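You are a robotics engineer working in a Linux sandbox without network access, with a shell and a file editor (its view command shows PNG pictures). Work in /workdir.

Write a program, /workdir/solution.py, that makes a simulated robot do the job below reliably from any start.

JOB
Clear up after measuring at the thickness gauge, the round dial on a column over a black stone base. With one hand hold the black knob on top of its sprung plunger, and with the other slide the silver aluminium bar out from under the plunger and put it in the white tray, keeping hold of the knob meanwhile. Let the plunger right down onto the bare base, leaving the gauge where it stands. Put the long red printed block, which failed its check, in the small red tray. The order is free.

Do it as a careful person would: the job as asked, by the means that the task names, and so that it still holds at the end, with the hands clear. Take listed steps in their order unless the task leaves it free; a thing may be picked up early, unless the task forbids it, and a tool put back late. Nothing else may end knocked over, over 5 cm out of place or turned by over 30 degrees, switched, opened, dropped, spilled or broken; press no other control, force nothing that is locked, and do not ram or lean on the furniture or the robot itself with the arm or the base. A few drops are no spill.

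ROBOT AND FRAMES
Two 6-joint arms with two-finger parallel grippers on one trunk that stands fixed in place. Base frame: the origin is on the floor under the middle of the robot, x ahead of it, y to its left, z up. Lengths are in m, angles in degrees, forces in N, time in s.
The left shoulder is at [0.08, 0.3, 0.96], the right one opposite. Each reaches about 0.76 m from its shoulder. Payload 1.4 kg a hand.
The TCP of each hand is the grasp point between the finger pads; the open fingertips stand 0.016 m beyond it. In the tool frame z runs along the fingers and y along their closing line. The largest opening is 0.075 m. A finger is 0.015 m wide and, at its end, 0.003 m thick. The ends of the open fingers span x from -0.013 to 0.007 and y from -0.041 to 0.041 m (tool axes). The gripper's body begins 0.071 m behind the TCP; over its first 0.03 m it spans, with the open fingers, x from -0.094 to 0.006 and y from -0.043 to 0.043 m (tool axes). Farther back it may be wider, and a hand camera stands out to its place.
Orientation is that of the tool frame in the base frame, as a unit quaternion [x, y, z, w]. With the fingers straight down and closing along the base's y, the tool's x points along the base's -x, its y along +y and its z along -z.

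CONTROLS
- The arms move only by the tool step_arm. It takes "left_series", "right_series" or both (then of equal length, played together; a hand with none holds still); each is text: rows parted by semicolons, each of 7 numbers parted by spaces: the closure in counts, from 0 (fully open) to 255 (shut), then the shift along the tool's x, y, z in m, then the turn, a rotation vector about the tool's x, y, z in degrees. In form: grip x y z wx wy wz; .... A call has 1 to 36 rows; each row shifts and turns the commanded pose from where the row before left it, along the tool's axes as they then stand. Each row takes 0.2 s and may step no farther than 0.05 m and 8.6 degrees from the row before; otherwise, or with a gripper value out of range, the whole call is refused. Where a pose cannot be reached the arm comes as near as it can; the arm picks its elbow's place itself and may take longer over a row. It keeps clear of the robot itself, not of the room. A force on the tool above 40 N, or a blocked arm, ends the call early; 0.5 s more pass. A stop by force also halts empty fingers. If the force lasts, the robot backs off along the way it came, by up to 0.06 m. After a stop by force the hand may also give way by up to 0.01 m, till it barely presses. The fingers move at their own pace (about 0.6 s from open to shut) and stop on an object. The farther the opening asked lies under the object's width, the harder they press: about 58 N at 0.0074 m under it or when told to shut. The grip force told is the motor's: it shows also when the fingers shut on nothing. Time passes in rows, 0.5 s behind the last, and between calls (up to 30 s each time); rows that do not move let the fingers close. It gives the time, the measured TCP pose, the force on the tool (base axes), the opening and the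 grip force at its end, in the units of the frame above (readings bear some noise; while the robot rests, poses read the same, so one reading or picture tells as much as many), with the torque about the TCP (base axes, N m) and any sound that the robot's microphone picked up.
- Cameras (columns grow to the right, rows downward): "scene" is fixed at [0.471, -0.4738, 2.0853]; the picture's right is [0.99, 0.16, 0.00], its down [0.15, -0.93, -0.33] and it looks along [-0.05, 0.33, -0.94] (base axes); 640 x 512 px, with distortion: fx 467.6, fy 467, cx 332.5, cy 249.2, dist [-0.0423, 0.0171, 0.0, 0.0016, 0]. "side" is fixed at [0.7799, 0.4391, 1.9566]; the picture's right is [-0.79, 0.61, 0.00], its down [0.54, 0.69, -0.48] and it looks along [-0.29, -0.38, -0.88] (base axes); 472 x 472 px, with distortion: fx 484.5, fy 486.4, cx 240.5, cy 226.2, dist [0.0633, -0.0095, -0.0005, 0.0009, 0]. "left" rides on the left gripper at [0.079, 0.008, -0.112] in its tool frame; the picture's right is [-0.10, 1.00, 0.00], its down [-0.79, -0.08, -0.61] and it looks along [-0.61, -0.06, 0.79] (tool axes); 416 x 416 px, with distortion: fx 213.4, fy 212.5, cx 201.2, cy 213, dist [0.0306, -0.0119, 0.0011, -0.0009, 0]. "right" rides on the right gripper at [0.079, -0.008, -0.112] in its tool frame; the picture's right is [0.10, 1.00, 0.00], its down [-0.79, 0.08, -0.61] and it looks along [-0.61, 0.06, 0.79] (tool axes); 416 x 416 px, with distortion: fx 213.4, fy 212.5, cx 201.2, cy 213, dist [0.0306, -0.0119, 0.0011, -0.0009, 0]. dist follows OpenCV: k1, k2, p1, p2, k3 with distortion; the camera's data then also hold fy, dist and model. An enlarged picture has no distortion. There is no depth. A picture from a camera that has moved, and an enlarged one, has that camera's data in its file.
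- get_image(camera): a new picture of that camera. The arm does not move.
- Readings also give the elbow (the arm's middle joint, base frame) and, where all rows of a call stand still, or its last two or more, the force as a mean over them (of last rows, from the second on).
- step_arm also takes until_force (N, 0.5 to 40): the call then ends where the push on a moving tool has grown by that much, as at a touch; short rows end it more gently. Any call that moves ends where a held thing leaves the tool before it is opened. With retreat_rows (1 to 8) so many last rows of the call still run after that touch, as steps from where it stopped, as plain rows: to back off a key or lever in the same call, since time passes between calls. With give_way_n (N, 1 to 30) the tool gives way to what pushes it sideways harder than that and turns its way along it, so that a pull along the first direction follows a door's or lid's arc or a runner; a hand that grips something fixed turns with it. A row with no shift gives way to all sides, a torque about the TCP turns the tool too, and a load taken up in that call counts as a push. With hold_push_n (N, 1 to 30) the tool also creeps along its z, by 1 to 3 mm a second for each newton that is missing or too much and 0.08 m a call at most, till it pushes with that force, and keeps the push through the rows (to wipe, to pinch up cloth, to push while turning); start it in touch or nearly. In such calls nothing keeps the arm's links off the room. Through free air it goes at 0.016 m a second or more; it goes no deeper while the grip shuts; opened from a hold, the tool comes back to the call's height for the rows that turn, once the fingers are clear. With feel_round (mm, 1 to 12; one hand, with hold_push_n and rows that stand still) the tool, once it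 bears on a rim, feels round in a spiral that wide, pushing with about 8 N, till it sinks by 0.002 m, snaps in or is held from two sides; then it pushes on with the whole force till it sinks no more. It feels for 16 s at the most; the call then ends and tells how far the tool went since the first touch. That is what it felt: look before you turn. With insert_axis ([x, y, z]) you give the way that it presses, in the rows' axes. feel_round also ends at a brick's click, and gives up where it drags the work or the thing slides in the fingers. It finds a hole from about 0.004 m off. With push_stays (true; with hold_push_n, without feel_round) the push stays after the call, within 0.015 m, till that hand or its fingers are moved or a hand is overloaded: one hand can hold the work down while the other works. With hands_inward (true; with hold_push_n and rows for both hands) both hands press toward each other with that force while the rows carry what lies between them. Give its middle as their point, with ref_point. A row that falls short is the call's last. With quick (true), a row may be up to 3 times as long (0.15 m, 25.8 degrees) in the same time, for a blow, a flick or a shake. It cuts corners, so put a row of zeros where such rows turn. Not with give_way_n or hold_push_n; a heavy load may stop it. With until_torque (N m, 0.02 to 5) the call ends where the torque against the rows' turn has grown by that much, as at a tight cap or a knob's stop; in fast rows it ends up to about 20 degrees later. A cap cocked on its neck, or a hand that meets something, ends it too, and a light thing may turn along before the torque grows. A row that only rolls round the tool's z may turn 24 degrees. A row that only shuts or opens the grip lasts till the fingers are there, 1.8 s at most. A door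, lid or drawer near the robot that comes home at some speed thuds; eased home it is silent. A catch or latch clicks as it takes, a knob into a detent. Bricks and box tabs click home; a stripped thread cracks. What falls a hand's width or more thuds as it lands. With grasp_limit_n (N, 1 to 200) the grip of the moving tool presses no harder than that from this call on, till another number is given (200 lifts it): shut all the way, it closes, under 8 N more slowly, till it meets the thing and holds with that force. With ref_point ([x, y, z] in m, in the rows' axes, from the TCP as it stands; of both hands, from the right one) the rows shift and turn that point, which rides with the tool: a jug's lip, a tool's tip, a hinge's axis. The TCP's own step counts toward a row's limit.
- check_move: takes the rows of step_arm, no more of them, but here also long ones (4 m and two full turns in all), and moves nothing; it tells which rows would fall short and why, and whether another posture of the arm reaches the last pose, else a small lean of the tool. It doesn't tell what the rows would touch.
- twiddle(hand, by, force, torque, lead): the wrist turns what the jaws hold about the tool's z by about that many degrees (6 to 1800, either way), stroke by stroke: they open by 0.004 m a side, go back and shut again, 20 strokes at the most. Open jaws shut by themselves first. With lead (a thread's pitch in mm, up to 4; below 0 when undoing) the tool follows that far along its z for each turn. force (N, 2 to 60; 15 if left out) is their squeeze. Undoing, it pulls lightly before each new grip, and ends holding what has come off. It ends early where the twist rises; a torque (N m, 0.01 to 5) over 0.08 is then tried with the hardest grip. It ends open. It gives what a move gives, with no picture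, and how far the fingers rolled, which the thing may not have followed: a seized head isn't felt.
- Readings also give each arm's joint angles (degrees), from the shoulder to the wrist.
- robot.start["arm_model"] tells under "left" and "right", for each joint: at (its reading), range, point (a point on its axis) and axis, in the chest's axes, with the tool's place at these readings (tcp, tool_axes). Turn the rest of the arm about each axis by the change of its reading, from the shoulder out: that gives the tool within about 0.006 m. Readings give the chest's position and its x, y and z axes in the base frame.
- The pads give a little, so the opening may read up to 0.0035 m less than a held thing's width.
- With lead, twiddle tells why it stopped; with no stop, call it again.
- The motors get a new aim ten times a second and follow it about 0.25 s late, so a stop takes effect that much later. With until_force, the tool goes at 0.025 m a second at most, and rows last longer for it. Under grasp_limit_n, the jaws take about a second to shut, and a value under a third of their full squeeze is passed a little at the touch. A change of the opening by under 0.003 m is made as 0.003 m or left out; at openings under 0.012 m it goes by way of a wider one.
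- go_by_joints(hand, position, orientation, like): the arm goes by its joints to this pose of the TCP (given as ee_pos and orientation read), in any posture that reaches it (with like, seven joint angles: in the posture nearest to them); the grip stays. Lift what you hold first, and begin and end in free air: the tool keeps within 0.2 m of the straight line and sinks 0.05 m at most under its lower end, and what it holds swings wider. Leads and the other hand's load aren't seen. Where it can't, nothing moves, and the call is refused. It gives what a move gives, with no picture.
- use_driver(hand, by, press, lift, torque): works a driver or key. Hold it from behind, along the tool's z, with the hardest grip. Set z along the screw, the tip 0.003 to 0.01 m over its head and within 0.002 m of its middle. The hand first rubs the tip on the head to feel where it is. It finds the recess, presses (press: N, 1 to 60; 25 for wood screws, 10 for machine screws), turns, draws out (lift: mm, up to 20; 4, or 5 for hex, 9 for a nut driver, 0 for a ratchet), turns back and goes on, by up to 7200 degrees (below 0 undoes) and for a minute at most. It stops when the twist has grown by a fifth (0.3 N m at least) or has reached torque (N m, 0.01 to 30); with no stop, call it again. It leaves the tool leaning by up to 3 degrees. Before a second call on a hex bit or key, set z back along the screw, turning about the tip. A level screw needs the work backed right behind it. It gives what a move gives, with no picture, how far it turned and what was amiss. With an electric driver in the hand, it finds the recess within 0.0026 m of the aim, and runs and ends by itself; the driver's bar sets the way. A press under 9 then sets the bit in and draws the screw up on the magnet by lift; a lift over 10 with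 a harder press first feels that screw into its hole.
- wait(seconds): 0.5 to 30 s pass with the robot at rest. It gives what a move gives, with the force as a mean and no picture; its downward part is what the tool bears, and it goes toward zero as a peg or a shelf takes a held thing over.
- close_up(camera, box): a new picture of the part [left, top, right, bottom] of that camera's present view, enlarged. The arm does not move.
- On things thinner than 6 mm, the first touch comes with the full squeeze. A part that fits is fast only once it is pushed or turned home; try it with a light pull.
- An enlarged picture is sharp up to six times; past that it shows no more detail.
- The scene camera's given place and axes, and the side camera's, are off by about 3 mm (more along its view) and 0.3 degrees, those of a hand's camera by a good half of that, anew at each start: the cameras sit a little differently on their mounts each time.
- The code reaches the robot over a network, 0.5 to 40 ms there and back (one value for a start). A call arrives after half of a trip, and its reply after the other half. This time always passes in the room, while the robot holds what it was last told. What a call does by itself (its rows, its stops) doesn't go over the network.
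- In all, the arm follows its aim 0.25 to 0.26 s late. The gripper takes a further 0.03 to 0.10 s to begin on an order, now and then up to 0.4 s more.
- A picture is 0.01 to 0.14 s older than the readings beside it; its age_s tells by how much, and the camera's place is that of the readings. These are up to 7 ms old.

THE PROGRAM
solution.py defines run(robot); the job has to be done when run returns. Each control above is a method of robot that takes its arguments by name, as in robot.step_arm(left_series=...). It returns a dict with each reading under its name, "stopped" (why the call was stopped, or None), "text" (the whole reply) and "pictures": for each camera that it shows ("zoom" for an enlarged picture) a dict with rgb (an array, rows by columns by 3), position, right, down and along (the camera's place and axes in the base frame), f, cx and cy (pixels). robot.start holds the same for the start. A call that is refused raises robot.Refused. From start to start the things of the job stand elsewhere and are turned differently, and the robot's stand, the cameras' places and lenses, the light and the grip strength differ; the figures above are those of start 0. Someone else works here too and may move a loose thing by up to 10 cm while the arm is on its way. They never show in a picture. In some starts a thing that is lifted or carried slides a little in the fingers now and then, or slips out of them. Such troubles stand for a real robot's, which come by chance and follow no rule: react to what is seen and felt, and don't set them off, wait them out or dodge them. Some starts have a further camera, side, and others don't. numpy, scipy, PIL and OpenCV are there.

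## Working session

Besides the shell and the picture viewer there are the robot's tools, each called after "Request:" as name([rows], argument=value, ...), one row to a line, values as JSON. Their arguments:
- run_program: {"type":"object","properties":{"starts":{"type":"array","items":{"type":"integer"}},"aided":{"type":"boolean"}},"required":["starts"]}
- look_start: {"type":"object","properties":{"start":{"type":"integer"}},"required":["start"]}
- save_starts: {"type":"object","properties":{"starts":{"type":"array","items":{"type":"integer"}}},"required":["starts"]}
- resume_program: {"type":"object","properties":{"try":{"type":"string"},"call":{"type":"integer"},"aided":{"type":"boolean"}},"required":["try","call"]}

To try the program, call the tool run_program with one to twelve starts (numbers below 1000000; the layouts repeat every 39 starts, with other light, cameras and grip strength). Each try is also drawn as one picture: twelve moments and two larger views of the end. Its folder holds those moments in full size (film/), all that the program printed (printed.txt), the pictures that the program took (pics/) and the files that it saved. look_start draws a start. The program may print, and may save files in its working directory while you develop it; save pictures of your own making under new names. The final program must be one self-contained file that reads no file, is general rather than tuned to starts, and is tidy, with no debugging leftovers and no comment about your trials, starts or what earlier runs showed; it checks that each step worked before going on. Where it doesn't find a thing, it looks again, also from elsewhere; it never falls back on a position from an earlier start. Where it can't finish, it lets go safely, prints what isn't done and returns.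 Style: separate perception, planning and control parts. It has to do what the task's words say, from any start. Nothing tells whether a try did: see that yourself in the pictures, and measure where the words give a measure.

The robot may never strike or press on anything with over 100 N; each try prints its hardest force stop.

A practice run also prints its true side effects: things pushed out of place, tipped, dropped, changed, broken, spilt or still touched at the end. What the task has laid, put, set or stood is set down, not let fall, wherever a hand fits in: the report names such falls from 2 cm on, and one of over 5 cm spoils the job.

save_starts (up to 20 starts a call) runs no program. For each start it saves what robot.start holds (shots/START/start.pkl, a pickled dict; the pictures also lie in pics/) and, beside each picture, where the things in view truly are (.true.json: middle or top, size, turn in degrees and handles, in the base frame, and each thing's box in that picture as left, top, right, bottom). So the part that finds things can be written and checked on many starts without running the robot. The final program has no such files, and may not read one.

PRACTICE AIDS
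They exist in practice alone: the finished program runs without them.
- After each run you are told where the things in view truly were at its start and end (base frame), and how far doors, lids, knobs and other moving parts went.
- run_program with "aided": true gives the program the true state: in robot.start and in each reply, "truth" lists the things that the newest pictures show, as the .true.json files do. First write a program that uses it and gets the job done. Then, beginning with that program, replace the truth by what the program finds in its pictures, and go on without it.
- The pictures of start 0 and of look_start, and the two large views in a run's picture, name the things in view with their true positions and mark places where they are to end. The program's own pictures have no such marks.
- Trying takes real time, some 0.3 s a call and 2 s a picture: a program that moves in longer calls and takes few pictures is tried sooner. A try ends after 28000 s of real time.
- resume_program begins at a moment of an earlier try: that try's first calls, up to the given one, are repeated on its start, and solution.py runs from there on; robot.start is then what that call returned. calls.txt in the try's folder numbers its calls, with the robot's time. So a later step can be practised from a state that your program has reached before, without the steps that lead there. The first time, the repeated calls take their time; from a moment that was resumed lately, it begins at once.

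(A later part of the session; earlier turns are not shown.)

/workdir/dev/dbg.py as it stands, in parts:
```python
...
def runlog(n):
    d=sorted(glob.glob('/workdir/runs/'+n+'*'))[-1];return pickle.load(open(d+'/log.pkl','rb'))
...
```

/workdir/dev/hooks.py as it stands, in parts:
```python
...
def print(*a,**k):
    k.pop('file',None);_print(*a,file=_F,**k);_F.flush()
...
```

```bash
cd /workdir/dev; cat ed.py; grep -n "def joint_room" -A5 src/*.py; sed -n 1,400p src/10_geometry.py | grep -n "TRAY\|STONE\|BENCH" | head -30; grep -n "something is in the way" -B14 ../runs/039_start824/log.txt | cut -c1-200 | head -70
```

```text
def sub(f,a,b,n=1):
    s=open('/workdir/dev/src/'+f).read();assert s.count(a)>=1,(f,a);assert n==0 or s.count(a)==n,(f,a,s.count(a));open('/workdir/dev/src/'+f,'w').write(s.replace(a,b))
def cut(f,a,b,new):
    s=open('/workdir/dev/src/'+f).read();assert s.count(a)==1,(f,a,s.count(a));i=s.index(a);j=s.index(b,i+len(a)) if b else len(s);open('/workdir/dev/src/'+f,'w').write(s[:i]+new+s[j:])
src/15_arm.py:140:def joint_room(q):
src/15_arm.py-141-    """Degrees left to the nearest end of a joint's range."""
src/15_arm.py-142-    return -np.inf if q is None else min((q - JOINT_LOW).min(), (JOINT_HIGH - q).min())
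src/15_arm.py-143-
src/15_arm.py-144-
27:BENCH = 0.86                       # height of the bench top
42:def standing(x, y, yaw, z=BENCH):
249:    def resting(self, z=BENCH):
287:    play = np.maximum(tray.size[:2] / 2 - TRAY_WALL - np.abs(own[:2, :2]) @ thing.size[:2] / 2, 0)
288:    return thing.at(tray.pose @ pose(own[:3, :3], (*np.clip(own[:2, 3], -play, play), TRAY_FLOOR)))
317:    solids = [Box((foot - a, a - foot), (foot - b, b - foot), (0, TRAY_FLOOR), False)]
326:        outlines.append(Fillet(a - wall, b - wall, rounding - wall, TRAY_FLOOR, 0))
349:STONE = 0.04                       # height of the gauge's base
354:    Box((-0.08, 0.08), (-0.055, 0.055), (0, STONE)),
367:TRAY_WALL, TRAY_FLOOR = 0.0023, 0.003
368:WHITE_TRAY = tray("white tray", "pale", (0.13, 0.11, 0.0396), 0.0018, 0.0098, 0.0023, False)
369:RED_TRAY = tray("red tray", "red", (0.08, 0.056, 0.026), TRAY_WALL, 0.0057, 0.0022, True)
379:    return min(thing.size[2], STONE)
242- 363.4   look#79 l white tray 1 [0.53] [495] corr [0.1 0.7 0.3] [-0.  -0.   0.1] own [-0.  -0.5 -0.1]
243- 371.6    settle l 8 [ 4.7 -1.2 -2.7] -> [ 4.8 -0.2 -2.9] 2.3
244- 371.6    load 0.68/70 0.68/70 [-0.1  0.  -0. ] 0.0
245- 371.6   look#80 l white tray 1 [0.52] [486] corr [-0.1  0.2 -0.4] [0.  0.1 0. ] own [-0.1 -0.1 -0.1]
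246- 371.6 descend l 
247- 374.4    settle l 1 [4.2 2.1 1.9] -> [4.3 1.3 1.9] 1.5
248- 374.4    creep l 2 len 6 off [5.  4.9] F [-3.9, 0.9, -1.2]
249- 376.2    settle l 1 [ 5.2 -1.2  1.5] -> [ 5.3 -0.4  1.6] 1.5
250- 376.2    creep l 2 len 8 off [4.2 4.1] F [-2.4, 0.8, -1.3]
251- 377.2    creep l 1 len 7 off [1.1] F [-1.4, 0.1, 1.4]
252- 379.9    settle l 1 [ 6.7  0.  -3.1] -> [ 7.7  0.1 -2.9] 2.2
253- 379.9    creep l 3 len 9 off [6.1 4.8 5.8] F [0.2, 0.3, 0.1]
254- 382.7    settle l 1 [ 7.1 -0.1 -5.9] -> [ 8.5 -0.9 -5. ] 2.3
255- 382.7    creep l 3 len 12 off [0.2 1.6 3.4] F [2.8, -0.8, 1.1]
256: 385.6 SETBACK something is in the way of the left hand
--
287- 440.6   look#87 l white tray 1 [0.55] [491] corr [0.3 0.5 0.5] [ 0.  -0.1  0.1] own [-0.1 -0.2 -0. ]
288- 440.6 descend l 
289- 443.3    settle l 1 [ 5.7 -1.4  2. ] -> [ 7.2 -0.8  2.3] 1.7
290- 443.3    creep l 2 len 7 off [6.2 7.6] F [-1.0, -0.6, -1.0]
291- 446.1    settle l 1 [10.7 -1.   3.9] -> [11.2 -0.9  3.3] 2.7
292- 446.1    creep l 3 len 10 off [6.4 7.7 7.4] F [-2.5, 0.9, -2.6]
293- 448.9    settle l 1 [ 8.8 -0.6 -0.5] -> [ 9.9 -0.2  0. ] 2.5
294- 448.9    creep l 3 len 12 off [0.3 1.5 2.3] F [-2.5, 0.8, -1.7]
295- 451.6    settle l 1 [ 8.9 -1.1 -3.3] -> [12.1 -1.2 -0.4] 2.9
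296- 451.6    creep l 3 len 12 off [1.  2.  5.9] F [1.6, -0.2, 0.1]
297- 454.4    settle l 1 [ 9.6 -0.5 -3.1] -> [ 9.4 -1.4 -3.5] 2.2
298- 454.4    creep l 3 len 14 off [1.9 1.8 1.4] F [2.2, 0.4, -1.1]
299- 457.1    settle l 1 [ 8.3 -0.4 -8.4] -> [11.8  0.1 -5.1] 3.0
300- 457.1    creep l 3 len 13 off [0.6 0.8 4.9] F [1.9, -0.2, 0.2]
301: 459.9 SETBACK something is in the way of the left hand
--
332- 515.5   look#94 l white tray 1 [0.54] [485] corr [ 0.1 -0.7  0.2] [-0.1 -0.  -0.1] own [0.  0.3 0.1]
333- 515.5 descend l 
334- 518.3    settle l 1 [4.8 0.6 0.7] -> [6.3 0.2 1. ] 1.9
335- 518.3    creep l 2 len 6 off [4.9 6.4] F [-1.1, 0.7, -1.9]
336- 521.1    settle l 1 [ 7.3 -1.2 -0.1] -> [ 8.  -0.8 -0.1] 2.3
337- 521.1    creep l 3 len 9 off [3.  3.8 4. ] F [-4.1, 0.9, -2.6]
338- 523.8    settle l 1 [ 6.6 -0.7 -3.9] -> [10.1 -0.3 -0. ] 3.0
339- 523.8    creep l 3 len 10 off [1.2 1.  6.2] F [1.6, 1.1, -0.6]
340- 526.6    settle l 1 [ 8.  -0.7 -3.2] -> [ 8.1  0.  -3.5] 2.4
341- 526.6    creep l 3 len 12 off [0.5 1.5 1.3] F [0.4, 0.0, 0.1]
342- 529.3    settle l 1 [ 7.  -0.2 -3.6] -> [11.9 -0.5  0.5] 3.5
343- 529.3    creep l 3 len 13 off [4.8 3.  9.4] F [-3.8, 0.2, -0.9]
344- 532.1    settle l 1 [ 8.7 -1.1 -5. ] -> [ 8.8 -0.  -5.5] 2.6
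345- 532.1    creep l 3 len 13 off [0.5 1.1 1.3] F [3.5, 0.6, -1.3]
346: 534.9 SETBACK something is in the way of the left hand
```

```bash
cd /workdir/dev; export OMP_NUM_THREADS=1; sed -n 222,243p ../runs/039_start824/log.txt | cut -c1-200; sed -n 347,400p ../runs/039_start824/log.txt | cut -c1-200; cat src/15_arm.py; cat > /tmp/f.py <<'E'
from dbg import *
L=runlog('039_start824')
for side,t,post,q,way,sag,order,cl,F in L['follow']:
    if 352<t<386 : print(side[0],t,np.round(post[-1],1),'got',np.round(q-post[-1],1),'sag',np.round(sag,1),'ord',np.round(order,1),F)
E
PYTHONPATH=.:$PYTHONPATH python /tmp/f.py
```

```text
 313.2 lay l white tray
 313.2 carry_over l white tray
 321.1    load 0.52/61 0.57/59 [ 0.   0.2 -0.9] 1.2
 321.1   look#74 l white tray 1 [0.55] [407] corr [-4.1 -0.4 -1.4] [ 0.2  0.4 -0.2] own [0.4 0.1 0.3]
 321.1 align l white tray
 323.1    creep l 1 len 8 off [8.] F [-4.2, 0.8, -1.0]
 330.4    settle l 8 [ 6.3 -0.9  4.9] -> [ 3.3 -0.1 -2. ] 1.6
 330.4    load 0.54/70 0.57/65 [0.2 0.1 0.3] 0.6
 330.4   look#75 l white tray 1 [0.53] [477] corr [ 0.5 -0.2  0.8] [-0.  -0.1 -0.1] own [-0.  0.  0.]
 338.8    settle l 8 [ 2.8 -0.2 -2.9] -> [ 4.3 -1.1 -2.2] 1.8
 338.8    load 0.64/71 0.65/66 [-0.3  0.1 -1.1] 0.9
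 338.8   look#76 l white tray 1 [0.54] [485] corr [-0.  -1.4  0.2] [-0.   0.  -0.2] own [0.  0.6 0.2]
 347.0    settle l 8 [ 4.5  1.  -1.7] -> [ 4.2 -0.5 -1.9] 1.9
 347.0    load 0.63/68 0.65/70 [0.2 0.1 0.5] 0.0
 347.0   look#77 l white tray 1 [0.53] [493] corr [-0.1 -0.  -0.2] [-0. -0.  0.] own [ 0.1  0.  -0. ]
 355.2    settle l 8 [ 4.3 -0.6 -2.3] -> [ 3.9  0.  -3.5] 1.9
 355.2    load 0.65/70 0.68/71 [-0.  -0.1 -0.2] 0.2
 355.2   look#78 l white tray 1 [0.53] [487] corr [-0.   0.6  0. ] [0.  0.  0.1] own [-0.1 -0.4 -0.1]
 363.4    settle l 8 [ 3.8 -0.9 -3.3] -> [ 4.9  0.2 -2.7] 2.4
 363.4    load 0.63/78 0.63/78 [ 0.1  0.1 -0.3] 0.1
 363.4   look#79 l white tray 1 [0.53] [495] corr [0.1 0.7 0.3] [-0.  -0.   0.1] own [-0.  -0.5 -0.1]
 371.6    settle l 8 [ 4.7 -1.2 -2.7] -> [ 4.8 -0.2 -2.9] 2.3
 534.9 recover l 
 534.9 recover r 
 534.9 put l bar,white tray
 534.9 locate l white tray
 534.9 lay l white tray
 534.9 carry_over l white tray
 536.2    load 0.60/69 0.62/70 [-0.  -0.   0.1] 0.2
 536.2   look#95 l white tray 1 [0.55] [472] corr [-0.   0.1 -1.1] [0.  0.1 0. ] own [-0.6 -0.1 -0.5]
 536.2 align l white tray
 544.8    settle l 8 [ 1.2 -0.  -4.1] -> [ 5.9 -0.3 -1.4] 2.9
 544.8    load 0.61/73 0.61/68 [-0.   0.   0.1] 0.2
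 544.8   look#96 l white tray 1 [0.54] [485] corr [ 0.1 -1.1  1.1] [-0.  -0.1 -0.1] own [0.2 0.4 0. ]
 546.7    creep l 1 len 7 off [1.1] F [7.3, -1.3, 0.2]
 554.1    settle l 8 [ 2.6 -0.6 -1.3] -> [ 4.8  0.2 -3.5] 2.5
 554.1    load 0.64/74 0.65/72 [ 0.1 -0.  -0.2] 0.1
 554.1   look#97 l white tray 1 [0.55] [486] corr [-0.1  0.2 -0.2] [0. 0. 0.] own [-0.  -0.1  0. ]
 562.5    settle l 8 [ 4.8 -0.1 -3.1] -> [ 7.   0.  -2.4] 3.6
 562.5    load 0.64/78 0.62/78 [-0.1 -0.1  0.3] 0.1
 562.5   look#98 l white tray 1 [0.55] [486] corr [0.1 0.2 0.4] [ 0. -0.  0.] own [ 0.  -0.1  0. ]
 564.4    creep l 1 len 8 off [4.7] F [1.7, 0.5, 1.0]
 571.7    settle l 8 [5.  0.2 2.9] -> [ 4.4 -0.4 -1.2] 2.1
 571.7    load 0.65/73 0.64/71 [ 0.1 -0.  -0. ] 0.1
 571.7   look#99 l white tray 1 [0.55] [484] corr [-0.1  0.4 -0.4] [0.  0.  0.1] own [-0.  -0.2 -0. ]
 580.0    settle l 8 [ 4.4 -1.1 -0.7] -> [ 4.2 -0.4 -1.7] 2.1
 580.0    load 0.62/72 0.61/74 [-0.1 -0.  -0. ] 0.0
 580.0   look#100 l white tray 1 [0.55] [485] corr [ 0.1 -0.2  0.4] [-0.  -0.1 -0. ] own [0.1 0.1 0.1]
 588.5    settle l 8 [ 4.3 -0.1 -2.1] -> [ 4.   0.2 -2.8] 2.1
 588.5    load 0.63/74 0.65/74 [ 0.1 -0.   0. ] 0.0
 588.5   look#101 l white tray 1 [0.55] [486] corr [-0.1 -0.  -0.3] [0.  0.1 0. ] own [-0.1  0.1 -0.1]
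 588.5 descend l 
 590.4    creep l 1 len 6 off [2.1] F [0.0, -0.4, 0.9]
 593.2    settle l 1 [11.2 -0.3  3.9] -> [12.1 -0.   4. ] 3.7
 593.2    creep l 3 len 10 off [ 7.6 11.6 12.4] F [-0.6, -0.4, -0.6]
 595.9    settle l 1 [ 9.8 -1.5 -0.8] -> [11. -0.  0.] 3.3
 595.9    creep l 3 len 12 off [1.8 1.7 1.9] F [-1.0, 1.1, -1.4]
 598.8    settle l 1 [ 8.4 -1.3 -4.3] -> [12.3 -1.4 -1. ] 3.5
 598.8    creep l 3 len 13 off [2.  1.4 5.3] F [-5.7, 0.6, -2.5]
 601.5    settle l 1 [ 9.6  0.9 -1.6] -> [10.8 -1.1 -1.4] 3.1
 601.5    creep l 3 len 14 off [2.1 3.9 4.1] F [1.2, 1.0, -0.6]
 604.3    settle l 1 [ 8.3 -0.9 -5.1] -> [ 9.2 -0.2 -4.8] 2.7
 604.3    creep l 3 len 13 off [2.3 0.6 1.5] F [2.6, -0.3, 0.0]
 607.0    settle l 1 [ 8.7 -0.8 -6. ] -> [ 9.8 -0.5 -5.7] 2.9
 607.0    creep l 3 len 14 off [1.1 2.9 3.8] F [6.3, -0.4, 0.2]
 608.9    settle l 1 [15.4 -1.4  0. ] -> [15.  -1.3 -0.1] 4.3
 608.9 let_go l 
 609.8    open l ['25.0'] 25.3 0.1
 609.8 rise_from l white tray
 611.6    creep l 2 len 12 off [1.5 3. ] F [0.6, 0.0, -2.6]
 611.6 depart l 
 613.0   look#102 l white tray 1 [0.6] [433] corr [ 0.1 -0.2 -0.6] [-0.1  0.   0. ] own [-0.3 -0.  -0.2]
 613.0   round#103 0.021 True 0.76/440 [0.539 0.306 0.874] tilt 0
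 613.0 park l 
 629.4 lower_plunger r 
 629.4 move_plunger r 
# ======================================================================================
# Geometry: the arms
# ======================================================================================

JOINT_LOW = np.array([-148, -88, 15, -88, 2, -118.0])          # the elbow's: just short of straight
JOINT_HIGH = np.array([173, 118, 175, 88, 178, 118.0])
UPPER_ARM, FOREARM, WRIST = np.array([0, 0, 0.264]), np.array([0.245, 0, 0.06]), np.array([0.074, 0, 0])
SHOULDER_OFFSET = 0.02
WRIST_TO_TCP = np.array([0.044, 0, 0.1663])
LEVEL_TOOL = np.array([[0, 0, 1.0], [0, 1, 0], [-1, 0, 0]])    # fingers ahead, camera below
OPEN = 0.075
PAD = np.array([-0.002, 0, 0.008])                             # middle of the fingers' ends

# A finger's outline in the tool frame: x, z and its thickness there.
FINGER = 0.001 * np.array([(-9, 16, 3), (6, 16, 3), (7, 0, 5.5), (8, -10, 8), (9, -25, 15), (12, -42, 18),
                           (10, -70, 20), (-40, -70, 20), (-90, -70, 12), (-88, -55, 10), (-64, -45, 9),
                           (-44, -31, 7), (-31, -18, 5), (-16, 6, 4)])
# The rest of the hand as spheres in the tool frame: x, y, z and radius.
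PALM = 0.001 * np.array([(x, y, -82, 12) for x in (-83, -50, -17) for y in (-40, -14, 14, 40)]
                        + [(-44, 0, z, 32) for z in (-112, -138, -166)] + [(-86, 0, -105, 17)])
CAMERA_STALK = 0.001 * np.array([(x, 0, -123, 12) for x in (0, 20, 40, 60)]
                                + [(90, y, -123, 16) for y in (-9, 9)])
# The open fingers as a hand's camera sees them.
SILHOUETTE = 0.001 * np.array([(4.9, 52, -25.6), (5.6, 45, -10.5), (5.7, 40.1, 15.8), (5.3, 37.7, 15.6),
                               (-5, 37.6, 15.6), (-15.9, 37.8, 4.4), (-32.7, 38.4, -18.1)])
FINGERS = Thing("fingers", "black", (0, 0, 0), [Wire(SILHOUETTE * (1, side, 1)) for side in (-1, 1)])


def tool_rotation(heading, pitch, roll=0.0):
    """Fingers pointing along a compass heading, pitched down from the level, and rolled."""
    return turn(Z, heading) @ turn(Y, pitch) @ turn(X, roll) @ LEVEL_TOOL


def heading_and_pitch(T):
    """Of a tool whose fingers close along a level line."""
    ahead = np.cross(T[:3, 1], Z)
    return np.degrees([np.arctan2(ahead[1], ahead[0]), np.arctan2(-T[2, 2], T[:3, 2] @ ahead)])


def backed(T, distance):
    """A pose of such a tool moved level, against its heading."""
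    return shifted(T, distance * np.cross(Z, T[:3, 1]))


def finger_points(outline, opening, side):
    """The inner and outer face of one finger in the tool frame."""
    x, z, thickness = outline.T
    return np.vstack([np.stack([x, side * (opening / 2 + out * thickness), z], 1) for out in (0, 1)])


def as_spheres(points):
    return np.pad(points, ((0, 0), (0, 1)))


def hand_spheres(opening, spacing=0.009, padding=0.0):
    """The hand in the tool frame; the padding goes round all of it but the fingers."""
    rim = np.vstack([np.linspace(a, b, int(np.hypot(*(b - a)[:2]) / spacing) + 1, endpoint=False)
                     for a, b in zip(FINGER, np.roll(FINGER, -1, 0))])
    fingers = np.vstack([finger_points(rim, opening, side) for side in (-1, 1)])
    return np.vstack([as_spheres(fingers), np.vstack([PALM, CAMERA_STALK]) + (0, 0, 0, padding)])


def carried(T, spheres):
    return np.hstack([apply(T, spheres[:, :3]), spheres[:, 3:]])


class Arm:
    """Kinematics of one arm; joint angles are the six moving ones as read, in degrees. Its
    errors are the six joints' offsets, a shift of the whole arm and a turn of the tool."""

    def __init__(self, side, errors=np.zeros(12)):
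        self.side, self.errors = side, errors
        self.mirror = -1 if side == "left" else 1
        self.root = np.array([0.06, -0.3 * self.mirror, 0.96]) + errors[6:9]
        self.skew = turn(errors[9:], 1)

    def links(self, q):
        """Shoulder, elbow, the wrist's two joints, the wrist motor's axis, and the tool's pose."""
        q = q + self.errors[:6]
        R = turn(Z, self.mirror * q[0])
        shoulder = self.root + SHOULDER_OFFSET * R[:, 0]
        elbow = shoulder + R @ turn(Y, q[1]) @ UPPER_ARM
        bend = elbow + R @ turn(Y, q[1] + q[2] - 90) @ FOREARM
        R = R @ turn(Y, q[1] + q[2] + q[3] - 90)
        wrist = bend + R @ WRIST
        tool = R @ turn(Z, self.mirror * (90 - q[4])) @ turn(X, self.mirror * q[5]) @ LEVEL_TOOL
        return shoulder, elbow, bend, wrist, R[:, 2], pose(tool @ self.skew, wrist + tool @ WRIST_TO_TCP)

    def tool(self, q):
        return self.links(q)[-1]

    def joints(self, T):
        """The joint angles for a pose of the tool; where the arm is too short, the elbow's is out of range."""
        tool = T[:3, :3] @ self.skew.T
        wrist = T[:3, 3] - tool @ WRIST_TO_TCP - self.root
        heading = np.degrees(np.arctan2(wrist[1], wrist[0]))
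        N = turn(Z, -heading) @ tool @ LEVEL_TOOL.T
        pitch, swing = np.arctan2(-N[2, 0], N[0, 0]), np.arcsin(np.clip(N[1, 0], -1, 1))
        out = np.hypot(*wrist[:2]) - SHOULDER_OFFSET - WRIST[0] * np.cos(pitch)
        up = wrist[2] + WRIST[0] * np.sin(pitch)
        a, b = np.linalg.norm(UPPER_ARM), np.linalg.norm(FOREARM)
        cosine = (out * out + up * up - a * a - b * b) / (2 * a * b)
        fold = np.arccos(np.clip(cosine, -1, 1)) - max(cosine - 1, 0)
        lean = np.arctan2(out, up) - np.arctan2(b * np.sin(fold), a + b * np.cos(fold))
        elbow = fold + np.arctan2(FOREARM[2], FOREARM[0])
        q = np.degrees([0, lean, elbow, pitch - lean - elbow + np.pi / 2, np.pi / 2 - self.mirror * swing,
                        self.mirror * np.arctan2(-N[1, 2], N[1, 1])])
        q[0] = self.mirror * heading
        return q - self.errors[:6]

    def link_angles(self, q):
        """The angles at which the links truly stand while the motors read q."""
        return Arm(self.side).joints(self.tool(q))

    def nudged(self, q, goal, weights, steps):
        """Joint angles near q that bring the tool closer to a goal. The weights rate what it
        misses the goal by, the steps are changes of the joints that count as much."""
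        def miss(angles):
            return weights @ np.concatenate(difference(self.tool(angles), goal))

        now = miss(q)
        slopes = np.array([(now - miss(q + 0.1 * step)) / 0.1 for step in np.diag(steps)]).T
        return q + steps * np.linalg.solve(slopes.T @ slopes + np.eye(6), slopes.T @ now)

    def heading_to(self, point):
        return np.degrees(np.arctan2(*(point - self.root)[1::-1]))

    def link_spheres(self, q):
        """Spheres round the arm from the shoulder to the wrist."""
        shoulder, elbow, bend, wrist, motor, _ = self.links(q)
        centres = np.vstack([np.linspace(shoulder, elbow, 6), np.linspace(elbow, bend, 7)[1:],
                             (bend + wrist) / 2, wrist + 0.056 * motor])
        return np.hstack([centres, np.array([[0.045] * 4 + [0.055] * 4 + [0.042] * 4 + [0.042, 0.04]]).T])

    def spheres(self, q, hand):
        """Spheres round the whole arm; hand holds those of the hand, in the tool frame."""
        return np.vstack([carried(self.tool(q), hand), self.link_spheres(q)])


def joint_room(q):
    """Degrees left to the nearest end of a joint's range."""
    return -np.inf if q is None else min((q - JOINT_LOW).min(), (JOINT_HIGH - q).min())


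l 352.4 [  7.6  16.9 101.3  17.5 116.3  30.8] got [-0.1 -0.1 -0.1  0.7  0.  -0. ] sag [ 1.4  3.  -0.7 -3.  -0.   0.3] ord [  8.9  20.4 100.3  14.3 116.4  31.2] [2.7, -0.8, -0.2]
l 353.3 [  7.6  16.9 101.3  17.5 116.3  30.7] got [ 0.  -0.1 -0.1  0.6  0.   0.1] sag [ 1.4  3.  -0.6 -3.  -0.   0.2] ord [  9.   20.4 100.3  14.3 116.4  31.2] [-1.5, 0.3, -0.7]
l 354.2 [  7.6  16.9 101.2  17.5 116.3  30.8] got [ 0.  -0.2 -0.   0.6 -0.1 -0. ] sag [ 1.4  3.  -0.6 -3.   0.   0.3] ord [  9.   20.5 100.4  14.3 116.4  31.2] [-0.6, 0.5, 0.5]
l 355.2 [  7.6  16.9 101.3  17.5 116.3  30.8] got [ 0.  -0.1 -0.   0.6 -0.   0. ] sag [ 1.4  3.  -0.6 -3.   0.   0.3] ord [  9.   20.5 100.4  14.3 116.5  31.2] [-1.1, 0.3, 0.3]
l 357.0 [  7.7  16.9 101.3  17.5 116.3  30.7] got [-0.1 -0.1 -0.1  0.6  0.   0. ] sag [ 1.5  3.  -0.5 -3.   0.   0.2] ord [  9.   20.5 100.4  14.3 116.4  31.1] [-0.1, 0.6, -1.4]
l 357.9 [  7.7  16.9 101.3  17.5 116.3  30.7] got [ 0.1 -0.1 -0.   0.9  0.3 -0.1] sag [ 1.4  3.  -0.5 -3.  -0.2  0.3] ord [  9.1  20.5 100.5  14.3 116.4  31.1] [-2.8, 0.1, -1.5]
l 358.9 [  7.8  16.9 101.2  17.6 116.5  30.6] got [ 0.  -0.1  0.   0.8  0.  -0. ] sag [ 1.4  3.  -0.6 -3.  -0.2  0.3] ord [  9.1  20.5 100.4  14.4 116.5  31.1] [-3.3, 0.6, -1.5]
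l 359.8 [  7.8  16.9 101.2  17.6 116.5  30.6] got [ 0.  -0.1  0.   0.8  0.  -0. ] sag [ 1.4  3.  -0.6 -3.  -0.2  0.4] ord [  9.1  20.5 100.4  14.4 116.5  31.1] [-3.0, 1.7, -1.3]
l 360.7 [  7.8  16.9 101.2  17.6 116.5  30.6] got [ 0.  -0.1  0.   0.8  0.  -0. ] sag [ 1.4  3.  -0.6 -3.  -0.2  0.4] ord [  9.1  20.5 100.4  14.4 116.4  31.1] [-3.0, 1.4, -1.4]
l 361.6 [  7.8  16.9 101.2  17.6 116.5  30.6] got [ 0.  -0.1  0.   0.8  0.  -0. ] sag [ 1.4  3.  -0.6 -3.  -0.2  0.4] ord [  9.1  20.5 100.4  14.4 116.4  31.2] [-3.6, 0.7, -1.5]
l 362.5 [  7.8  16.9 101.2  17.6 116.5  30.6] got [ 0.1 -0.1  0.   0.7  0.1  0. ] sag [ 1.3  3.  -0.6 -3.  -0.3  0.4] ord [  9.1  20.5 100.4  14.4 116.4  31.2] [-3.4, 1.0, -1.1]
l 363.4 [  7.9  16.9 101.2  17.6 116.5  30.7] got [ 0.  -0.1  0.   0.8 -0.1  0. ] sag [ 1.3  3.  -0.6 -3.  -0.2  0.4] ord [  9.1  20.5 100.4  14.4 116.4  31.2] [-3.1, 1.8, -1.4]
l 365.2 [  8.   16.9 101.2  17.7 116.4  30.7] got [-0.1 -0.1  0.   0.7  0.1 -0.1] sag [ 1.4  3.  -0.6 -3.  -0.3  0.4] ord [  9.2  20.5 100.3  14.5 116.3  31.2] [-3.3, 1.3, -1.0]
l 366.1 [  8.   16.9 101.2  17.6 116.5  30.7] got [-0.1 -0.1 -0.1  1.   0.  -0. ] sag [ 1.4  3.  -0.6 -3.  -0.3  0.4] ord [  9.2  20.5 100.3  14.4 116.3  31.2] [-0.2, -0.4, -0.7]
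l 367.0 [  8.   17.  101.1  17.8 116.4  30.7] got [-0.  -0.1  0.   0.8  0.1 -0. ] sag [ 1.4  3.  -0.6 -3.  -0.4  0.5] ord [  9.3  20.5 100.3  14.6 116.3  31.3] [-3.1, 0.5, 0.4]
l 368.0 [  8.   17.  101.1  17.8 116.5  30.7] got [-0.1 -0.1  0.   0.8  0.  -0.1] sag [ 1.5  3.  -0.6 -3.  -0.4  0.5] ord [  9.3  20.5 100.2  14.6 116.2  31.3] [-2.0, -0.1, -0.1]
l 368.9 [  8.   17.  101.1  17.8 116.4  30.6] got [ 0.1 -0.1 -0.   0.8  0.1  0. ] sag [ 1.5  3.  -0.6 -3.  -0.5  0.5] ord [  9.4  20.5 100.2  14.6 116.2  31.3] [-1.8, 1.2, -1.3]
l 369.8 [  8.   17.  101.1  17.9 116.5  30.7] got [ 0.  -0.1  0.   0.8  0.  -0. ] sag [ 1.5  3.  -0.6 -3.  -0.5  0.5] ord [  9.4  20.5 100.2  14.7 116.2  31.4] [-2.1, 0.2, -0.9]
l 370.7 [  8.   17.  101.1  17.9 116.5  30.7] got [-0.  -0.1  0.   0.8  0.  -0.1] sag [ 1.5  3.  -0.6 -3.  -0.5  0.6] ord [  9.4  20.5 100.2  14.7 116.2  31.4] [-2.5, 0.7, -0.4]
l 371.6 [  8.   17.  101.1  17.9 116.5  30.7] got [ 0.  -0.1  0.   0.8  0.  -0. ] sag [ 1.5  3.  -0.7 -3.  -0.5  0.6] ord [  9.4  20.5 100.2  14.7 116.2  31.4] [-0.6, 1.2, -0.7]
l 373.5 [  8.2  17.  102.9  15.4 116.9  30.3] got [ 0.2 -0.  -0.2  1.4 -0.3  0.3] sag [ 1.3  3.  -0.5 -3.  -0.3  0.4] ord [  9.7  20.5 102.5  12.2 116.5  30.8] [1.9, 0.0, 1.6]
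l 374.4 [  8.2  16.9 102.6  16.5 116.7  30.7] got [ 0.1  0.   0.2  0.4 -0.1 -0. ] sag [ 1.3  3.  -0.7 -3.  -0.2  0.4] ord [  9.4  20.5 101.8  13.3 116.5  30.9] [-3.9, 0.9, -1.2]
l 375.3 [  8.3  17.1 104.7  12.2 117.2  30. ] got [-0.1 -0.3  0.1  1.4 -0.3 -0.3] sag [ 1.3  3.  -0.7 -3.  -0.1  0.6] ord [  9.5  20.7 104.3   9.  117.2  30.2] [3.6, -0.4, 1.0]
l 376.2 [  8.2  16.9 104.5  13.2 117.   29.8] got [ 0.  -0.   0.2  0.5  0.   0.1] sag [ 1.3  3.  -0.8 -3.  -0.1  0.5] ord [  9.5  20.4 103.6  10.  117.1  30.5] [-2.4, 0.8, -1.3]
l 377.2 [  8.3  17.6 105.6  10.9 117.2  30. ] got [-0.1 -0.6 -0.2  1.4 -0.  -0. ] sag [ 1.4  3.  -0.7 -3.  -0.1  0.5] ord [  9.5  21.1 105.    7.7 117.3  30.6] [-1.4, 0.1, 1.4]
l 378.1 [  8.3  17.5 105.9  11.  117.2  30. ] got [-0.1 -0.5  0.5  1.   0.   0.1] sag [ 1.5  3.  -1.1 -3.  -0.1  0.4] ord [  9.5  21.1 105.4   7.8 117.3  30.6] [0.1, -0.5, 0.6]
l 379.0 [  8.3  17.5 106.7  10.1 117.2  30.1] got [ 0.1 -0.5 -0.2  1.4  0.1  0. ] sag [ 1.4  3.  -0.9 -3.  -0.1  0.4] ord [  9.8  21.1 105.9   6.9 117.2  30.7] [0.2, 0.1, 1.1]
l 379.9 [  8.3  17.1 106.4  11.1 117.1  30.2] got [ 0.1 -0.1  0.   0.8  0.1 -0.1] sag [ 1.3  3.  -1.  -3.  -0.2  0.5] ord [  9.8  20.7 105.7   7.9 116.9  30.8] [0.2, 0.3, 0.1]
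l 380.8 [  8.4  17.8 106.9  10.1 117.2  30. ] got [ 0.  -0.6 -0.3  1.3 -0.   0. ] sag [ 1.3  3.  -0.8 -3.  -0.2  0.5] ord [  9.8  21.3 106.2   6.9 116.9  30.7] [-0.4, -0.3, 1.8]
l 381.8 [  8.3  18.  107.    9.4 117.1  30.1] got [ 0.1 -0.8  0.   1.5  0.1  0. ] sag [ 1.2  3.  -0.8 -3.  -0.2  0.5] ord [  9.7  21.6 106.5   6.2 116.8  30.7] [0.2, -0.6, 2.1]
l 382.7 [  8.3  17.4 107.1  10.4 117.   30.2] got [-0.  -0.2  0.1  0.6  0.2 -0. ] sag [ 1.2  3.  -0.9 -3.  -0.3  0.5] ord [  9.7  20.9 106.5   7.2 116.7  30.8] [2.8, -0.8, 1.1]
l 383.7 [  8.3  17.2 107.2  11.1 117.2  30.1] got [ 0.1  0.   0.4  0.8 -0.4  0.1] sag [ 1.4  3.  -0.9 -3.  -0.2  0.5] ord [  9.9  20.7 106.8   7.9 116.6  30.9] [-3.8, 1.0, -1.6]
l 385.6 [  8.   16.9 101.1  18.6 116.5  30.7] got [ 0.2 -0.3 -0.3  1.4 -0.1 -0.1] sag [ 1.3  3.  -0.7 -3.  -0.1  0.6] ord [  9.3  19.3  99.9  15.8 116.2  31.3] [2.4, -1.5, -1.1]
```

```bash
cd /workdir/dev; export OMP_NUM_THREADS=1; cat > /tmp/f.py <<'E'
from dbg import *
L=runlog('039_start824')
for side,t,post,q,way,sag,order,cl,F in L['follow']:
    if side=='left' and (t<325 or t>610) : print(side[0],t,len(post),np.round(post[-1],0),'ord-q',np.round(order-q,1),cl,F)
E
PYTHONPATH=.:$PYTHONPATH python /tmp/f.py; grep -n '!!\|SETBACK' ../runs/039_start824/log.txt | cut -c1-200
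```

```text
l 2.1 7 [ -0. -15. 110.  55.  90.   0.] ord-q [-0.3 -0.7  0.9 -0.8 -0.4 -0.2] 0 [3.6, -0.9, 1.8]
l 6.1 1 [  0. -15. 110.  55.  90.   0.] ord-q [-0.3 -0.8  0.8 -0.6 -0.6 -0.6] 0 [3.2, -1.2, 1.9]
l 10.8 8 [-40. -15. 110.  55.  90.   0.] ord-q [-0.4 -0.4  0.6 -0.1 -0.2  0.1] 0 [0.3, -0.8, -0.1]
l 17.1 12 [ 25. -15. 110.  55.  90.   0.] ord-q [ 0.  -0.6  0.1  0.1 -0.2 -0.5] 0 [0.5, 1.5, -1.7]
l 43.8 6 [  0. -15. 110.  55.  90.   0.] ord-q [-0.3 -0.7  0.6 -0.2  0.  -0. ] 0 [4.0, -1.1, 2.1]
l 50.0 8 [-35. -15. 110.  55.  90.   0.] ord-q [-0.5  0.2 -0.2  0.2  0.   0.1] 0 [1.2, -0.8, 0.6]
l 55.5 12 [ 30. -15. 110.  55.  90.   0.] ord-q [ 0.1 -0.6  0.2  0.3 -0.4 -0.7] 0 [0.8, -1.2, 1.9]
l 62.0 6 [26.  6. 88. 42. 90. -0.] ord-q [-0.7  0.5 -0.8 -0.3 -0.5 -0.3] 0 [-7.4, 2.7, -5.2]
l 64.7 8 [  0. -15. 110.  55.  90.   0.] ord-q [-0.3 -0.6  0.2  0.7  0.1  0.2] 0 [2.6, 0.2, 2.1]
l 69.2 8 [-40. -15. 110.  55.  90.   0.] ord-q [-0.8 -0.   0.4 -0.1 -0.2 -0.3] 0 [1.8, 0.2, 2.0]
l 74.7 12 [ 25. -15. 110.  55.  90.   0.] ord-q [ 0.5 -1.   0.2 -0.1 -0.3 -0.1] 0 [3.7, -0.5, 1.2]
l 81.3 8 [-1. 20. 67. 62. 90.  0.] ord-q [-0.1  0.4 -1.   1.1  0.2  0.2] 0 [-6.9, 0.0, -3.9]
l 85.3 7 [23. -2. 97. 34. 90.  0.] ord-q [ 0.2 -0.8  0.8 -0.9 -0.  -0.4] 0 [5.9, -1.5, 3.3]
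l 91.7 13 [50. 51. 54. 13. 90.  0.] ord-q [ 0.7  3.7 -3.1 -2.2 -0.8 -0.8] 0 [-5.3, 6.0, -2.0]
l 101.1 20 [  0. -15. 110.  55.  90.   0.] ord-q [ 1.   0.9  3.7 -6.  -0.4  1.2] 0 [-3.5, -1.3, -3.6]
l 105.6 9 [-40. -15. 110.  55.  90.   0.] ord-q [ 2.2  0.7  4.7 -5.9 -0.1  2.3] 0 [3.1, 1.1, 3.3]
l 111.2 12 [ 25. -15. 110.  55.  90.   0.] ord-q [ 0.1  0.8  4.  -6.  -1.1 -1.3] 0 [3.1, -0.9, 3.1]
l 118.1 8 [-1. 20. 69. 60. 90.  2.] ord-q [ 0.8  2.1  1.6 -4.1 -1.   0.3] 0 [-5.3, 0.5, -3.0]
l 121.9 7 [23. -2. 98. 33. 89.  2.] ord-q [ 0.5  0.6  3.5 -6.2 -0.7 -0.4] 0 [3.3, -0.7, 1.8]
l 129.3 11 [41. 36. 48. 49. 89.  2.] ord-q [ 0.4  1.   2.6 -5.2 -0.6 -0.7] 0 [-8.8, 6.0, -4.9]
l 144.7 24 [-24.  23.  66.  55.  90.   2.] ord-q [ 1.5  1.4  3.4 -5.1 -0.8  1.1] 0 [-5.8, -2.8, -4.1]
l 148.3 7 [-42.  31.  64.  34.  89.   2.] ord-q [ 1.9  1.7  3.8 -5.4 -0.1  1.7] 0 [-0.9, -1.7, 0.6]
l 152.1 10 [-30. -15. 110.  55.  90.   0.] ord-q [ 2.5  0.2  5.  -5.4 -0.4  1.5] 0 [0.7, -0.3, 0.2]
l 204.6 1 [-30. -15. 110.  55.  90.   0.] ord-q [ 2.4  0.2  4.8 -5.9 -0.6  1.8] 0 [1.8, 1.5, -0.3]
l 206.7 7 [  0. -15. 110.  55.  90.   0.] ord-q [ 1.4  0.7  4.9 -6.6 -1.   0. ] 0 [-1.6, 0.8, -1.7]
l 213.5 8 [-40. -15. 110.  55.  90.   0.] ord-q [ 2.4  0.6  4.6 -5.8 -0.2  2.2] 0 [1.0, -0.7, -1.0]
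l 219.1 12 [ 25. -15. 110.  55.  90.   0.] ord-q [ 0.3  0.2  4.8 -6.3 -0.9 -1.3] 0 [-0.3, -0.2, -1.6]
l 226.0 8 [-1. 20. 69. 60. 90.  2.] ord-q [ 1.2  1.3  3.1 -4.8 -0.7  0.7] 0 [-9.0, -1.6, -5.8]
l 230.3 5 [-1. 25. 79. 44. 90.  2.] ord-q [ 1.3  3.1  0.3 -3.9 -0.6  0.6] 0 [2.8, 0.0, 1.8]
l 256.1 14 [  2.  20.  87.  50.  45. -65.] ord-q [ 1.6  2.   0.7 -4.5 -0.9  0.6] 0 [-0.4, 0.1, -1.5]
l 261.1 5 [  3.  34.  77.  60.  40. -84.] ord-q [ 1.5  4.  -2.2 -2.4 -1.2 -0.5] 119 [-6.5, 0.2, -0.9]
l 263.7 1 [  4.  33.  80.  58.  41. -82.] ord-q [ 1.4  3.5 -1.3 -2.7 -1.2  0. ] 119 [-1.3, -1.1, 0.0]
l 264.6 1 [  5.  33.  80.  57.  41. -81.] ord-q [ 1.4  3.5 -1.3 -3.7 -1.1  0.4] 119 [-3.4, 0.2, -0.4]
l 265.5 1 [  6.  33.  80.  56.  41. -81.] ord-q [ 1.4  3.5 -1.2 -3.6 -1.1  0.2] 119 [-1.9, 0.4, -0.6]
l 266.4 1 [  6.  33.  80.  55.  41. -80.] ord-q [ 1.6  3.5 -1.1 -3.3 -0.8  0.5] 119 [0.7, -0.2, 0.0]
l 267.3 1 [  7.  33.  80.  53.  40. -79.] ord-q [ 1.6  3.6 -1.  -3.4 -0.5  0.4] 119 [0.1, 1.0, 1.3]
l 268.2 1 [  8.  33.  80.  52.  41. -78.] ord-q [ 1.4  3.7 -1.  -3.6 -0.5  0.6] 119 [1.3, 0.6, 1.7]
l 269.2 1 [  8.  33.  80.  52.  41. -78.] ord-q [ 1.2  3.7 -1.2 -3.2 -0.5  0.3] 119 [1.5, -0.3, 2.5]
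l 270.1 1 [  8.  33.  80.  52.  41. -78.] ord-q [ 1.3  3.6 -1.1 -3.6 -0.4  0.5] 119 [-2.7, -0.8, 0.7]
l 271.0 1 [  8.  33.  80.  52.  41. -78.] ord-q [ 1.2  3.6 -1.1 -3.5 -0.4  0.4] 119 [-2.1, 0.5, 0.5]
l 271.9 1 [  8.  33.  80.  52.  41. -78.] ord-q [ 1.2  3.6 -1.1 -3.6 -0.3  0.5] 119 [-3.8, -0.2, -1.2]
l 272.8 1 [  8.  33.  80.  52.  41. -78.] ord-q [ 1.3  3.5 -1.2 -3.6 -0.2  0.5] 119 [-6.1, -0.8, -0.1]
l 273.7 1 [  8.  33.  80.  52.  41. -78.] ord-q [ 1.3  3.6 -1.2 -3.5 -0.2  0.4] 119 [-2.9, 0.2, -0.1]
l 274.7 1 [  8.  33.  80.  52.  41. -78.] ord-q [ 1.3  3.6 -1.3 -3.5 -0.2  0.5] 119 [-5.0, 0.1, 0.0]
l 275.6 1 [  8.  33.  80.  52.  41. -78.] ord-q [ 1.3  3.6 -1.3 -3.5 -0.1  0.5] 119 [-4.6, 0.3, -1.1]
l 276.8 1 [  8.  33.  80.  52.  41. -78.] ord-q [ 1.2  3.5 -1.2 -3.2 -0.4  0.3] 119 [-3.2, 0.5, -0.5]
l 285.0 1 [  7.  34.  79.  54.  41. -79.] ord-q [ 1.2  3.6 -1.5 -3.4 -0.7 -0. ] 255 [-9.5, -1.7, -2.6]
l 285.9 1 [  6.  34.  79.  56.  41. -80.] ord-q [ 1.2  3.7 -1.7 -2.9 -0.7 -0. ] 255 [-0.5, -0.7, -0.5]
l 287.3 1 [  5.  34.  79.  57.  41. -81.] ord-q [ 1.3  3.7 -2.  -2.9 -0.8  0.1] 255 [-3.3, -0.3, 0.0]
l 288.2 1 [  5.  34.  78.  58.  41. -83.] ord-q [ 1.2  3.6 -1.7 -3.2 -0.8  0.6] 255 [-10.0, -1.7, -2.5]
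l 289.2 1 [  4.  34.  78.  59.  41. -85.] ord-q [ 1.2  3.6 -1.5 -3.3 -0.9  0.3] 255 [-7.5, -1.7, -2.4]
l 292.0 1 [  5.  34.  78.  58.  41. -83.] ord-q [ 1.4  2.3 -0.9 -3.3 -0.9  0.3] 119 [6.2, 0.5, 0.0]
l 292.9 1 [  6.  34.  79.  56.  41. -81.] ord-q [ 1.3  2.4 -0.7 -3.5 -0.9  0.3] 119 [2.7, 0.4, -0.2]
l 293.9 1 [  6.  33.  79.  55.  41. -80.] ord-q [ 1.5  2.2 -0.2 -4.3 -0.7  0.9] 119 [5.2, 0.9, 0.0]
l 294.8 1 [  7.  33.  79.  54.  41. -79.] ord-q [ 1.4  2.5 -0.8 -3.7 -0.5  0.6] 119 [7.4, 1.3, 0.3]
l 295.7 1 [  8.  33.  80.  53.  41. -77.] ord-q [ 1.5  2.4 -0.3 -4.4 -0.3  0.8] 119 [9.6, 1.0, 0.9]
l 296.6 1 [  8.  33.  80.  53.  41. -78.] ord-q [ 1.5  3.5 -1.4 -3.3 -0.3  0.3] 119 [-1.5, 0.4, 0.5]
l 297.7 1 [  8.  33.  80.  52.  41. -78.] ord-q [ 1.4  3.4 -0.7 -4.  -0.7  0.5] 119 [3.5, 1.1, -0.2]
l 298.6 1 [  8.  33.  80.  53.  41. -78.] ord-q [ 1.4  3.4 -0.5 -3.7 -0.4  0.4] 119 [-2.3, -0.1, 0.8]
l 299.5 1 [  8.  33.  80.  53.  41. -78.] ord-q [ 1.4  3.5 -0.6 -3.6 -0.3  0.3] 119 [0.4, 1.4, 0.9]
l 300.5 1 [  8.  33.  80.  53.  41. -78.] ord-q [ 1.4  3.5 -0.6 -3.6 -0.3  0.3] 119 [-0.5, -0.2, 1.5]
l 301.4 1 [  8.  33.  80.  53.  41. -78.] ord-q [ 1.4  3.6 -0.6 -3.7 -0.3  0.3] 119 [-0.6, -0.2, 2.4]
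l 302.3 1 [  8.  33.  80.  53.  41. -78.] ord-q [ 1.3  3.6 -0.7 -3.6 -0.3  0.2] 119 [-0.4, 0.2, 1.2]
l 303.2 1 [  8.  33.  80.  53.  41. -78.] ord-q [ 1.3  3.6 -0.7 -3.6 -0.2  0.2] 119 [0.6, 0.0, 0.6]
l 306.9 1 [  7.  33.  80.  54.  41. -79.] ord-q [ 0.9  3.6 -1.3 -3.2 -0.3  0.2] 255 [-6.4, -0.2, 0.1]
l 307.8 1 [  7.  33.  80.  55.  41. -80.] ord-q [ 1.2  3.6 -1.5 -3.4 -0.4  0.5] 255 [-9.3, -1.9, -1.0]
l 308.7 1 [  6.  34.  79.  57.  41. -82.] ord-q [ 1.1  3.6 -1.6 -3.3 -0.8  0.2] 255 [-10.4, -0.6, -0.9]
l 309.6 1 [  5.  34.  79.  58.  41. -83.] ord-q [ 1.2  3.2 -1.1 -3.7 -0.8  0.2] 255 [-5.5, -2.0, -2.1]
l 310.5 1 [  4.  34.  78.  60.  41. -84.] ord-q [ 1.3  3.5 -1.7 -3.  -0.9  0.2] 255 [-4.7, -0.9, -1.6]
l 311.5 1 [  3.  34.  78.  60.  41. -85.] ord-q [ 1.2  3.2 -1.1 -3.3 -1.  -0.2] 255 [-0.7, -1.0, -0.7]
l 313.2 5 [  0.  35.  73.  68.  41. -90.] ord-q [ 1.   3.5 -1.6 -2.7 -1.  -0.3] 255 [-7.2, -1.4, -2.6]
l 321.1 34 [  8.  16. 102.  17. 116.  29.] ord-q [ 1.3  1.9  0.6 -5.   0.2  1.1] 255 [5.1, -0.8, -0.5]
l 323.1 1 [  8.  17. 103.  15. 117.  30.] ord-q [ 1.5  3.4 -0.6 -4.1  0.4  0.7] 255 [-4.2, 0.8, -1.0]
l 324.0 1 [  8.  17. 103.  15. 117.  30.] ord-q [ 1.4  3.2 -0.7 -4.3  0.1  0.7] 255 [-5.7, 1.4, -1.0]
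l 324.9 1 [  8.  17. 103.  16. 117.  30.] ord-q [ 1.4  3.3 -0.6 -4.3  0.1  0.7] 255 [-4.3, 1.2, -2.7]
l 610.7 1 [  6.  13. 115.   7. 112.  25.] ord-q [ 1.3  2.9 -0.9 -3.6 -0.1  0.8] 170 [-2.5, 1.8, -3.8]
l 611.6 1 [  7.  12. 114.   9. 112.  25.] ord-q [ 1.3  2.9 -0.6 -3.9 -0.1  0.8] 170 [0.6, 0.0, -2.6]
l 613.0 3 [  7.  11. 112.  12. 112.  25.] ord-q [ 1.4  2.9 -0.6 -3.8 -0.   0.9] 170 [1.2, 0.3, -3.3]
l 626.9 6 [  7.   8. 106.  21. 112.  25.] ord-q [ 1.4  2.2  0.1 -3.9 -0.   0.8] 170 [-0.6, -0.3, -2.4]
l 629.4 9 [-30. -15. 110.  55.  90.   0.] ord-q [ 2.7  0.3  4.8 -5.4 -0.5  1.8] 170 [3.9, 1.9, 2.4]
l 643.7 2 [-30. -15. 110.  55.  90.   0.] ord-q [ 3.   0.4  4.8 -5.9 -0.3  2.2] 170 [2.2, 1.3, 2.8]
66:  91.7   !! None ['left hand out of reach, approached as far as the arm can: row 15 (row 15: the arm would meet the other arm; short by 0.013 m and 1.0 degrees)']
85: 129.3 SETBACK the left arm does not reach that far
95: 159.8 SETBACK the block or the red tray is out of reach
97: 159.8 SETBACK the block is out of reach
256: 385.6 SETBACK something is in the way of the left hand
301: 459.9 SETBACK something is in the way of the left hand
346: 534.9 SETBACK something is in the way of the left hand
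```

```bash
cd /workdir; grep -l 'out of reach, appr' runs/*/log.txt | wc -l; grep 'out of reach, appr' runs/*/log.txt | cut -c1-260 | awk -F: '{c[$1]++; if (c[$1]<=3) print}' | tail -40; grep -h -o "row [0-9]*: [a-z ,']*" runs/*/log.txt | sed 's/row [0-9]*: //' | sort | uniq -c
```

```text
3
runs/028_start498/log.txt: 248.8   !! None ["left hand out of reach, approached as far as the arm can: row 1 (row 1: the arm can't take that pose from this posture; short by 0.0 m and 3.0 degrees)"]
runs/029_start576/log.txt: 271.9   !! None ["left hand out of reach, approached as far as the arm can: row 1 (row 1: the arm can't take that pose from this posture; short by 0.0 m and 3.0 degrees)"]
runs/039_start824/log.txt:  91.7   !! None ['left hand out of reach, approached as far as the arm can: row 15 (row 15: the arm would meet the other arm; short by 0.013 m and 1.0 degrees)']
      2 the arm can't take that pose from this posture
      1 the arm would meet the other arm
```

```bash
cd /workdir/dev; export OMP_NUM_THREADS=1; cat > /tmp/f.py <<'E'
from dbg import *
for n,t0 in (('028_start498',248.8),('029_start576',271.9)):
    L=runlog(n);k=0
    for side,t,post,q,way,sag,order,cl,F in L['follow']:
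        if side=='left' and t>t0-4 and k<14 : k+=1;print(side[0],t,len(post),np.round(post[-1],0),'ord-q',np.round(order-q,1),cl,F)
    print([np.round(f[6]-f[3],1) for f in L['follow'] if f[0]=='left'][-1])
E
PYTHONPATH=.:$PYTHONPATH python /tmp/f.py; sed -n 58,68p ../runs/039_start824/log.txt | cut -c1-200; cat resume.py; cat blind.py; cat mk.sh
```

```text
l 245.7 1 [ 47.  66.  40. -40.  89.  -2.] ord-q [-0.1 -0.   1.2  1.5  0.2 -0.2] 255 [5.6, -5.7, 3.5]
l 246.6 1 [ 47.  66.  41. -41.  89.  -2.] ord-q [-0.1  0.3  0.9  2.   0.2 -0.2] 255 [13.0, -14.6, 3.0]
l 252.3 14 [ 47.  52.  71. -59.  89.  -2.] ord-q [ 0.  -3.7  1.5  4.2  0.1 -0.1] 0 [6.0, -6.9, -1.0]
l 257.6 19 [  0. -15. 110.  55.  90.   0.] ord-q [ 1.5  0.5 -8.5 10.4  3.1  0.6] 0 [2.5, -0.9, -1.0]
[ 1.5  0.5 -8.5 10.4  3.1  0.6]
l 268.1 1 [ 47.  65.  40. -39.  89.  -2.] ord-q [-0.1  0.1  1.1  0.2 -0.   0.1] 255 [5.1, -5.6, 1.7]
l 269.0 1 [ 47.  65.  40. -39.  90.  -2.] ord-q [-0.1  0.1  1.1  1.1  0.2  0.1] 255 [9.1, -10.5, 3.6]
l 269.9 1 [ 47.  65.  41. -40.  89.  -2.] ord-q [-0.1  0.2  1.2  1.6  0.3  0.1] 255 [10.1, -11.0, 3.3]
l 275.6 15 [ 47.  52.  71. -58.  89.  -2.] ord-q [-0.1 -3.3  0.9  4.6  0.1  0.2] 0 [4.9, -5.8, -1.2]
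l 280.6 19 [  0. -15. 110.  55.  90.   0.] ord-q [ 1.   0.8 -8.2 10.1  2.7  0.5] 0 [4.5, -0.1, 3.2]
l 325.5 3 [  0. -15. 110.  55.  90.   0.] ord-q [ 1.4  1.8 -9.2 10.   3.   0.4] 0 [-3.7, 1.4, -2.4]
[ 1.4  1.8 -9.2 10.   3.   0.4]
  66.8 park l 
  69.2 park r 
  71.5 park l 
  74.7 park r 
  77.8 scout l block
  78.7    open l [] 75.0 0.0
  85.3   examine#40 left block 0.86 [ 0.574 -0.284  0.872] -90 [0.4]
  85.3 view l block
  91.7   !! None ['left hand out of reach, approached as far as the arm can: row 15 (row 15: the arm would meet the other arm; short by 0.013 m and 1.0 degrees)']
  91.7   look#41 l block 1 [0.88] [297] corr [ 5.9  5.3 -2.9] [ 1.9 -0.5  0.2] own [-0.5  0.1  0. ]
  91.7 pick l block,red tray

_run2=run
class _Rs:
    def __init__(s,r):
        s._r=r;s.start=dict(r.start);P=dict(s.start.get('pictures',{}))
        for c in('scene','side','left','right'):
            if c not in P:
                try: P.update(r.get_image(camera=c)['pictures'])
                except Exception as e: _print('no',c,e)
        s.start['pictures']=P
    def __getattr__(s,n): return getattr(s._r,n)
Job.clear_block=lambda self:None
def run(robot): _run2(_Rs(robot))


# ---------------- dev: the fixed cameras make nothing out
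_BL=('gauge', 'block', 'red tray', 'white tray')
_se=Eyes.search
def _bse(self,kind,cam): return False if cam in self.overhead and kind.name in _BL else _se(self,kind,cam)
Eyes.search=_bse
_ex2=Eyes.examine
def _bex(self,cam,g): return ([g],0.0) if cam in self.overhead and g.name in _BL else _ex2(self,cam,g)
Eyes.examine=_bex
#!/bin/bash
cd /workdir/dev; if [ "$1" = final ]; then cat src/*.py > ../solution.py; elif [ "$1" = inject ]; then cat src/*.py hooks.py inject.py > ../solution.py; else cat src/*.py hooks.py > ../solution.py; fi; python -c "import ast;ast.parse(open('/workdir/solution.py').read())"; wc -l ../solution.py
```

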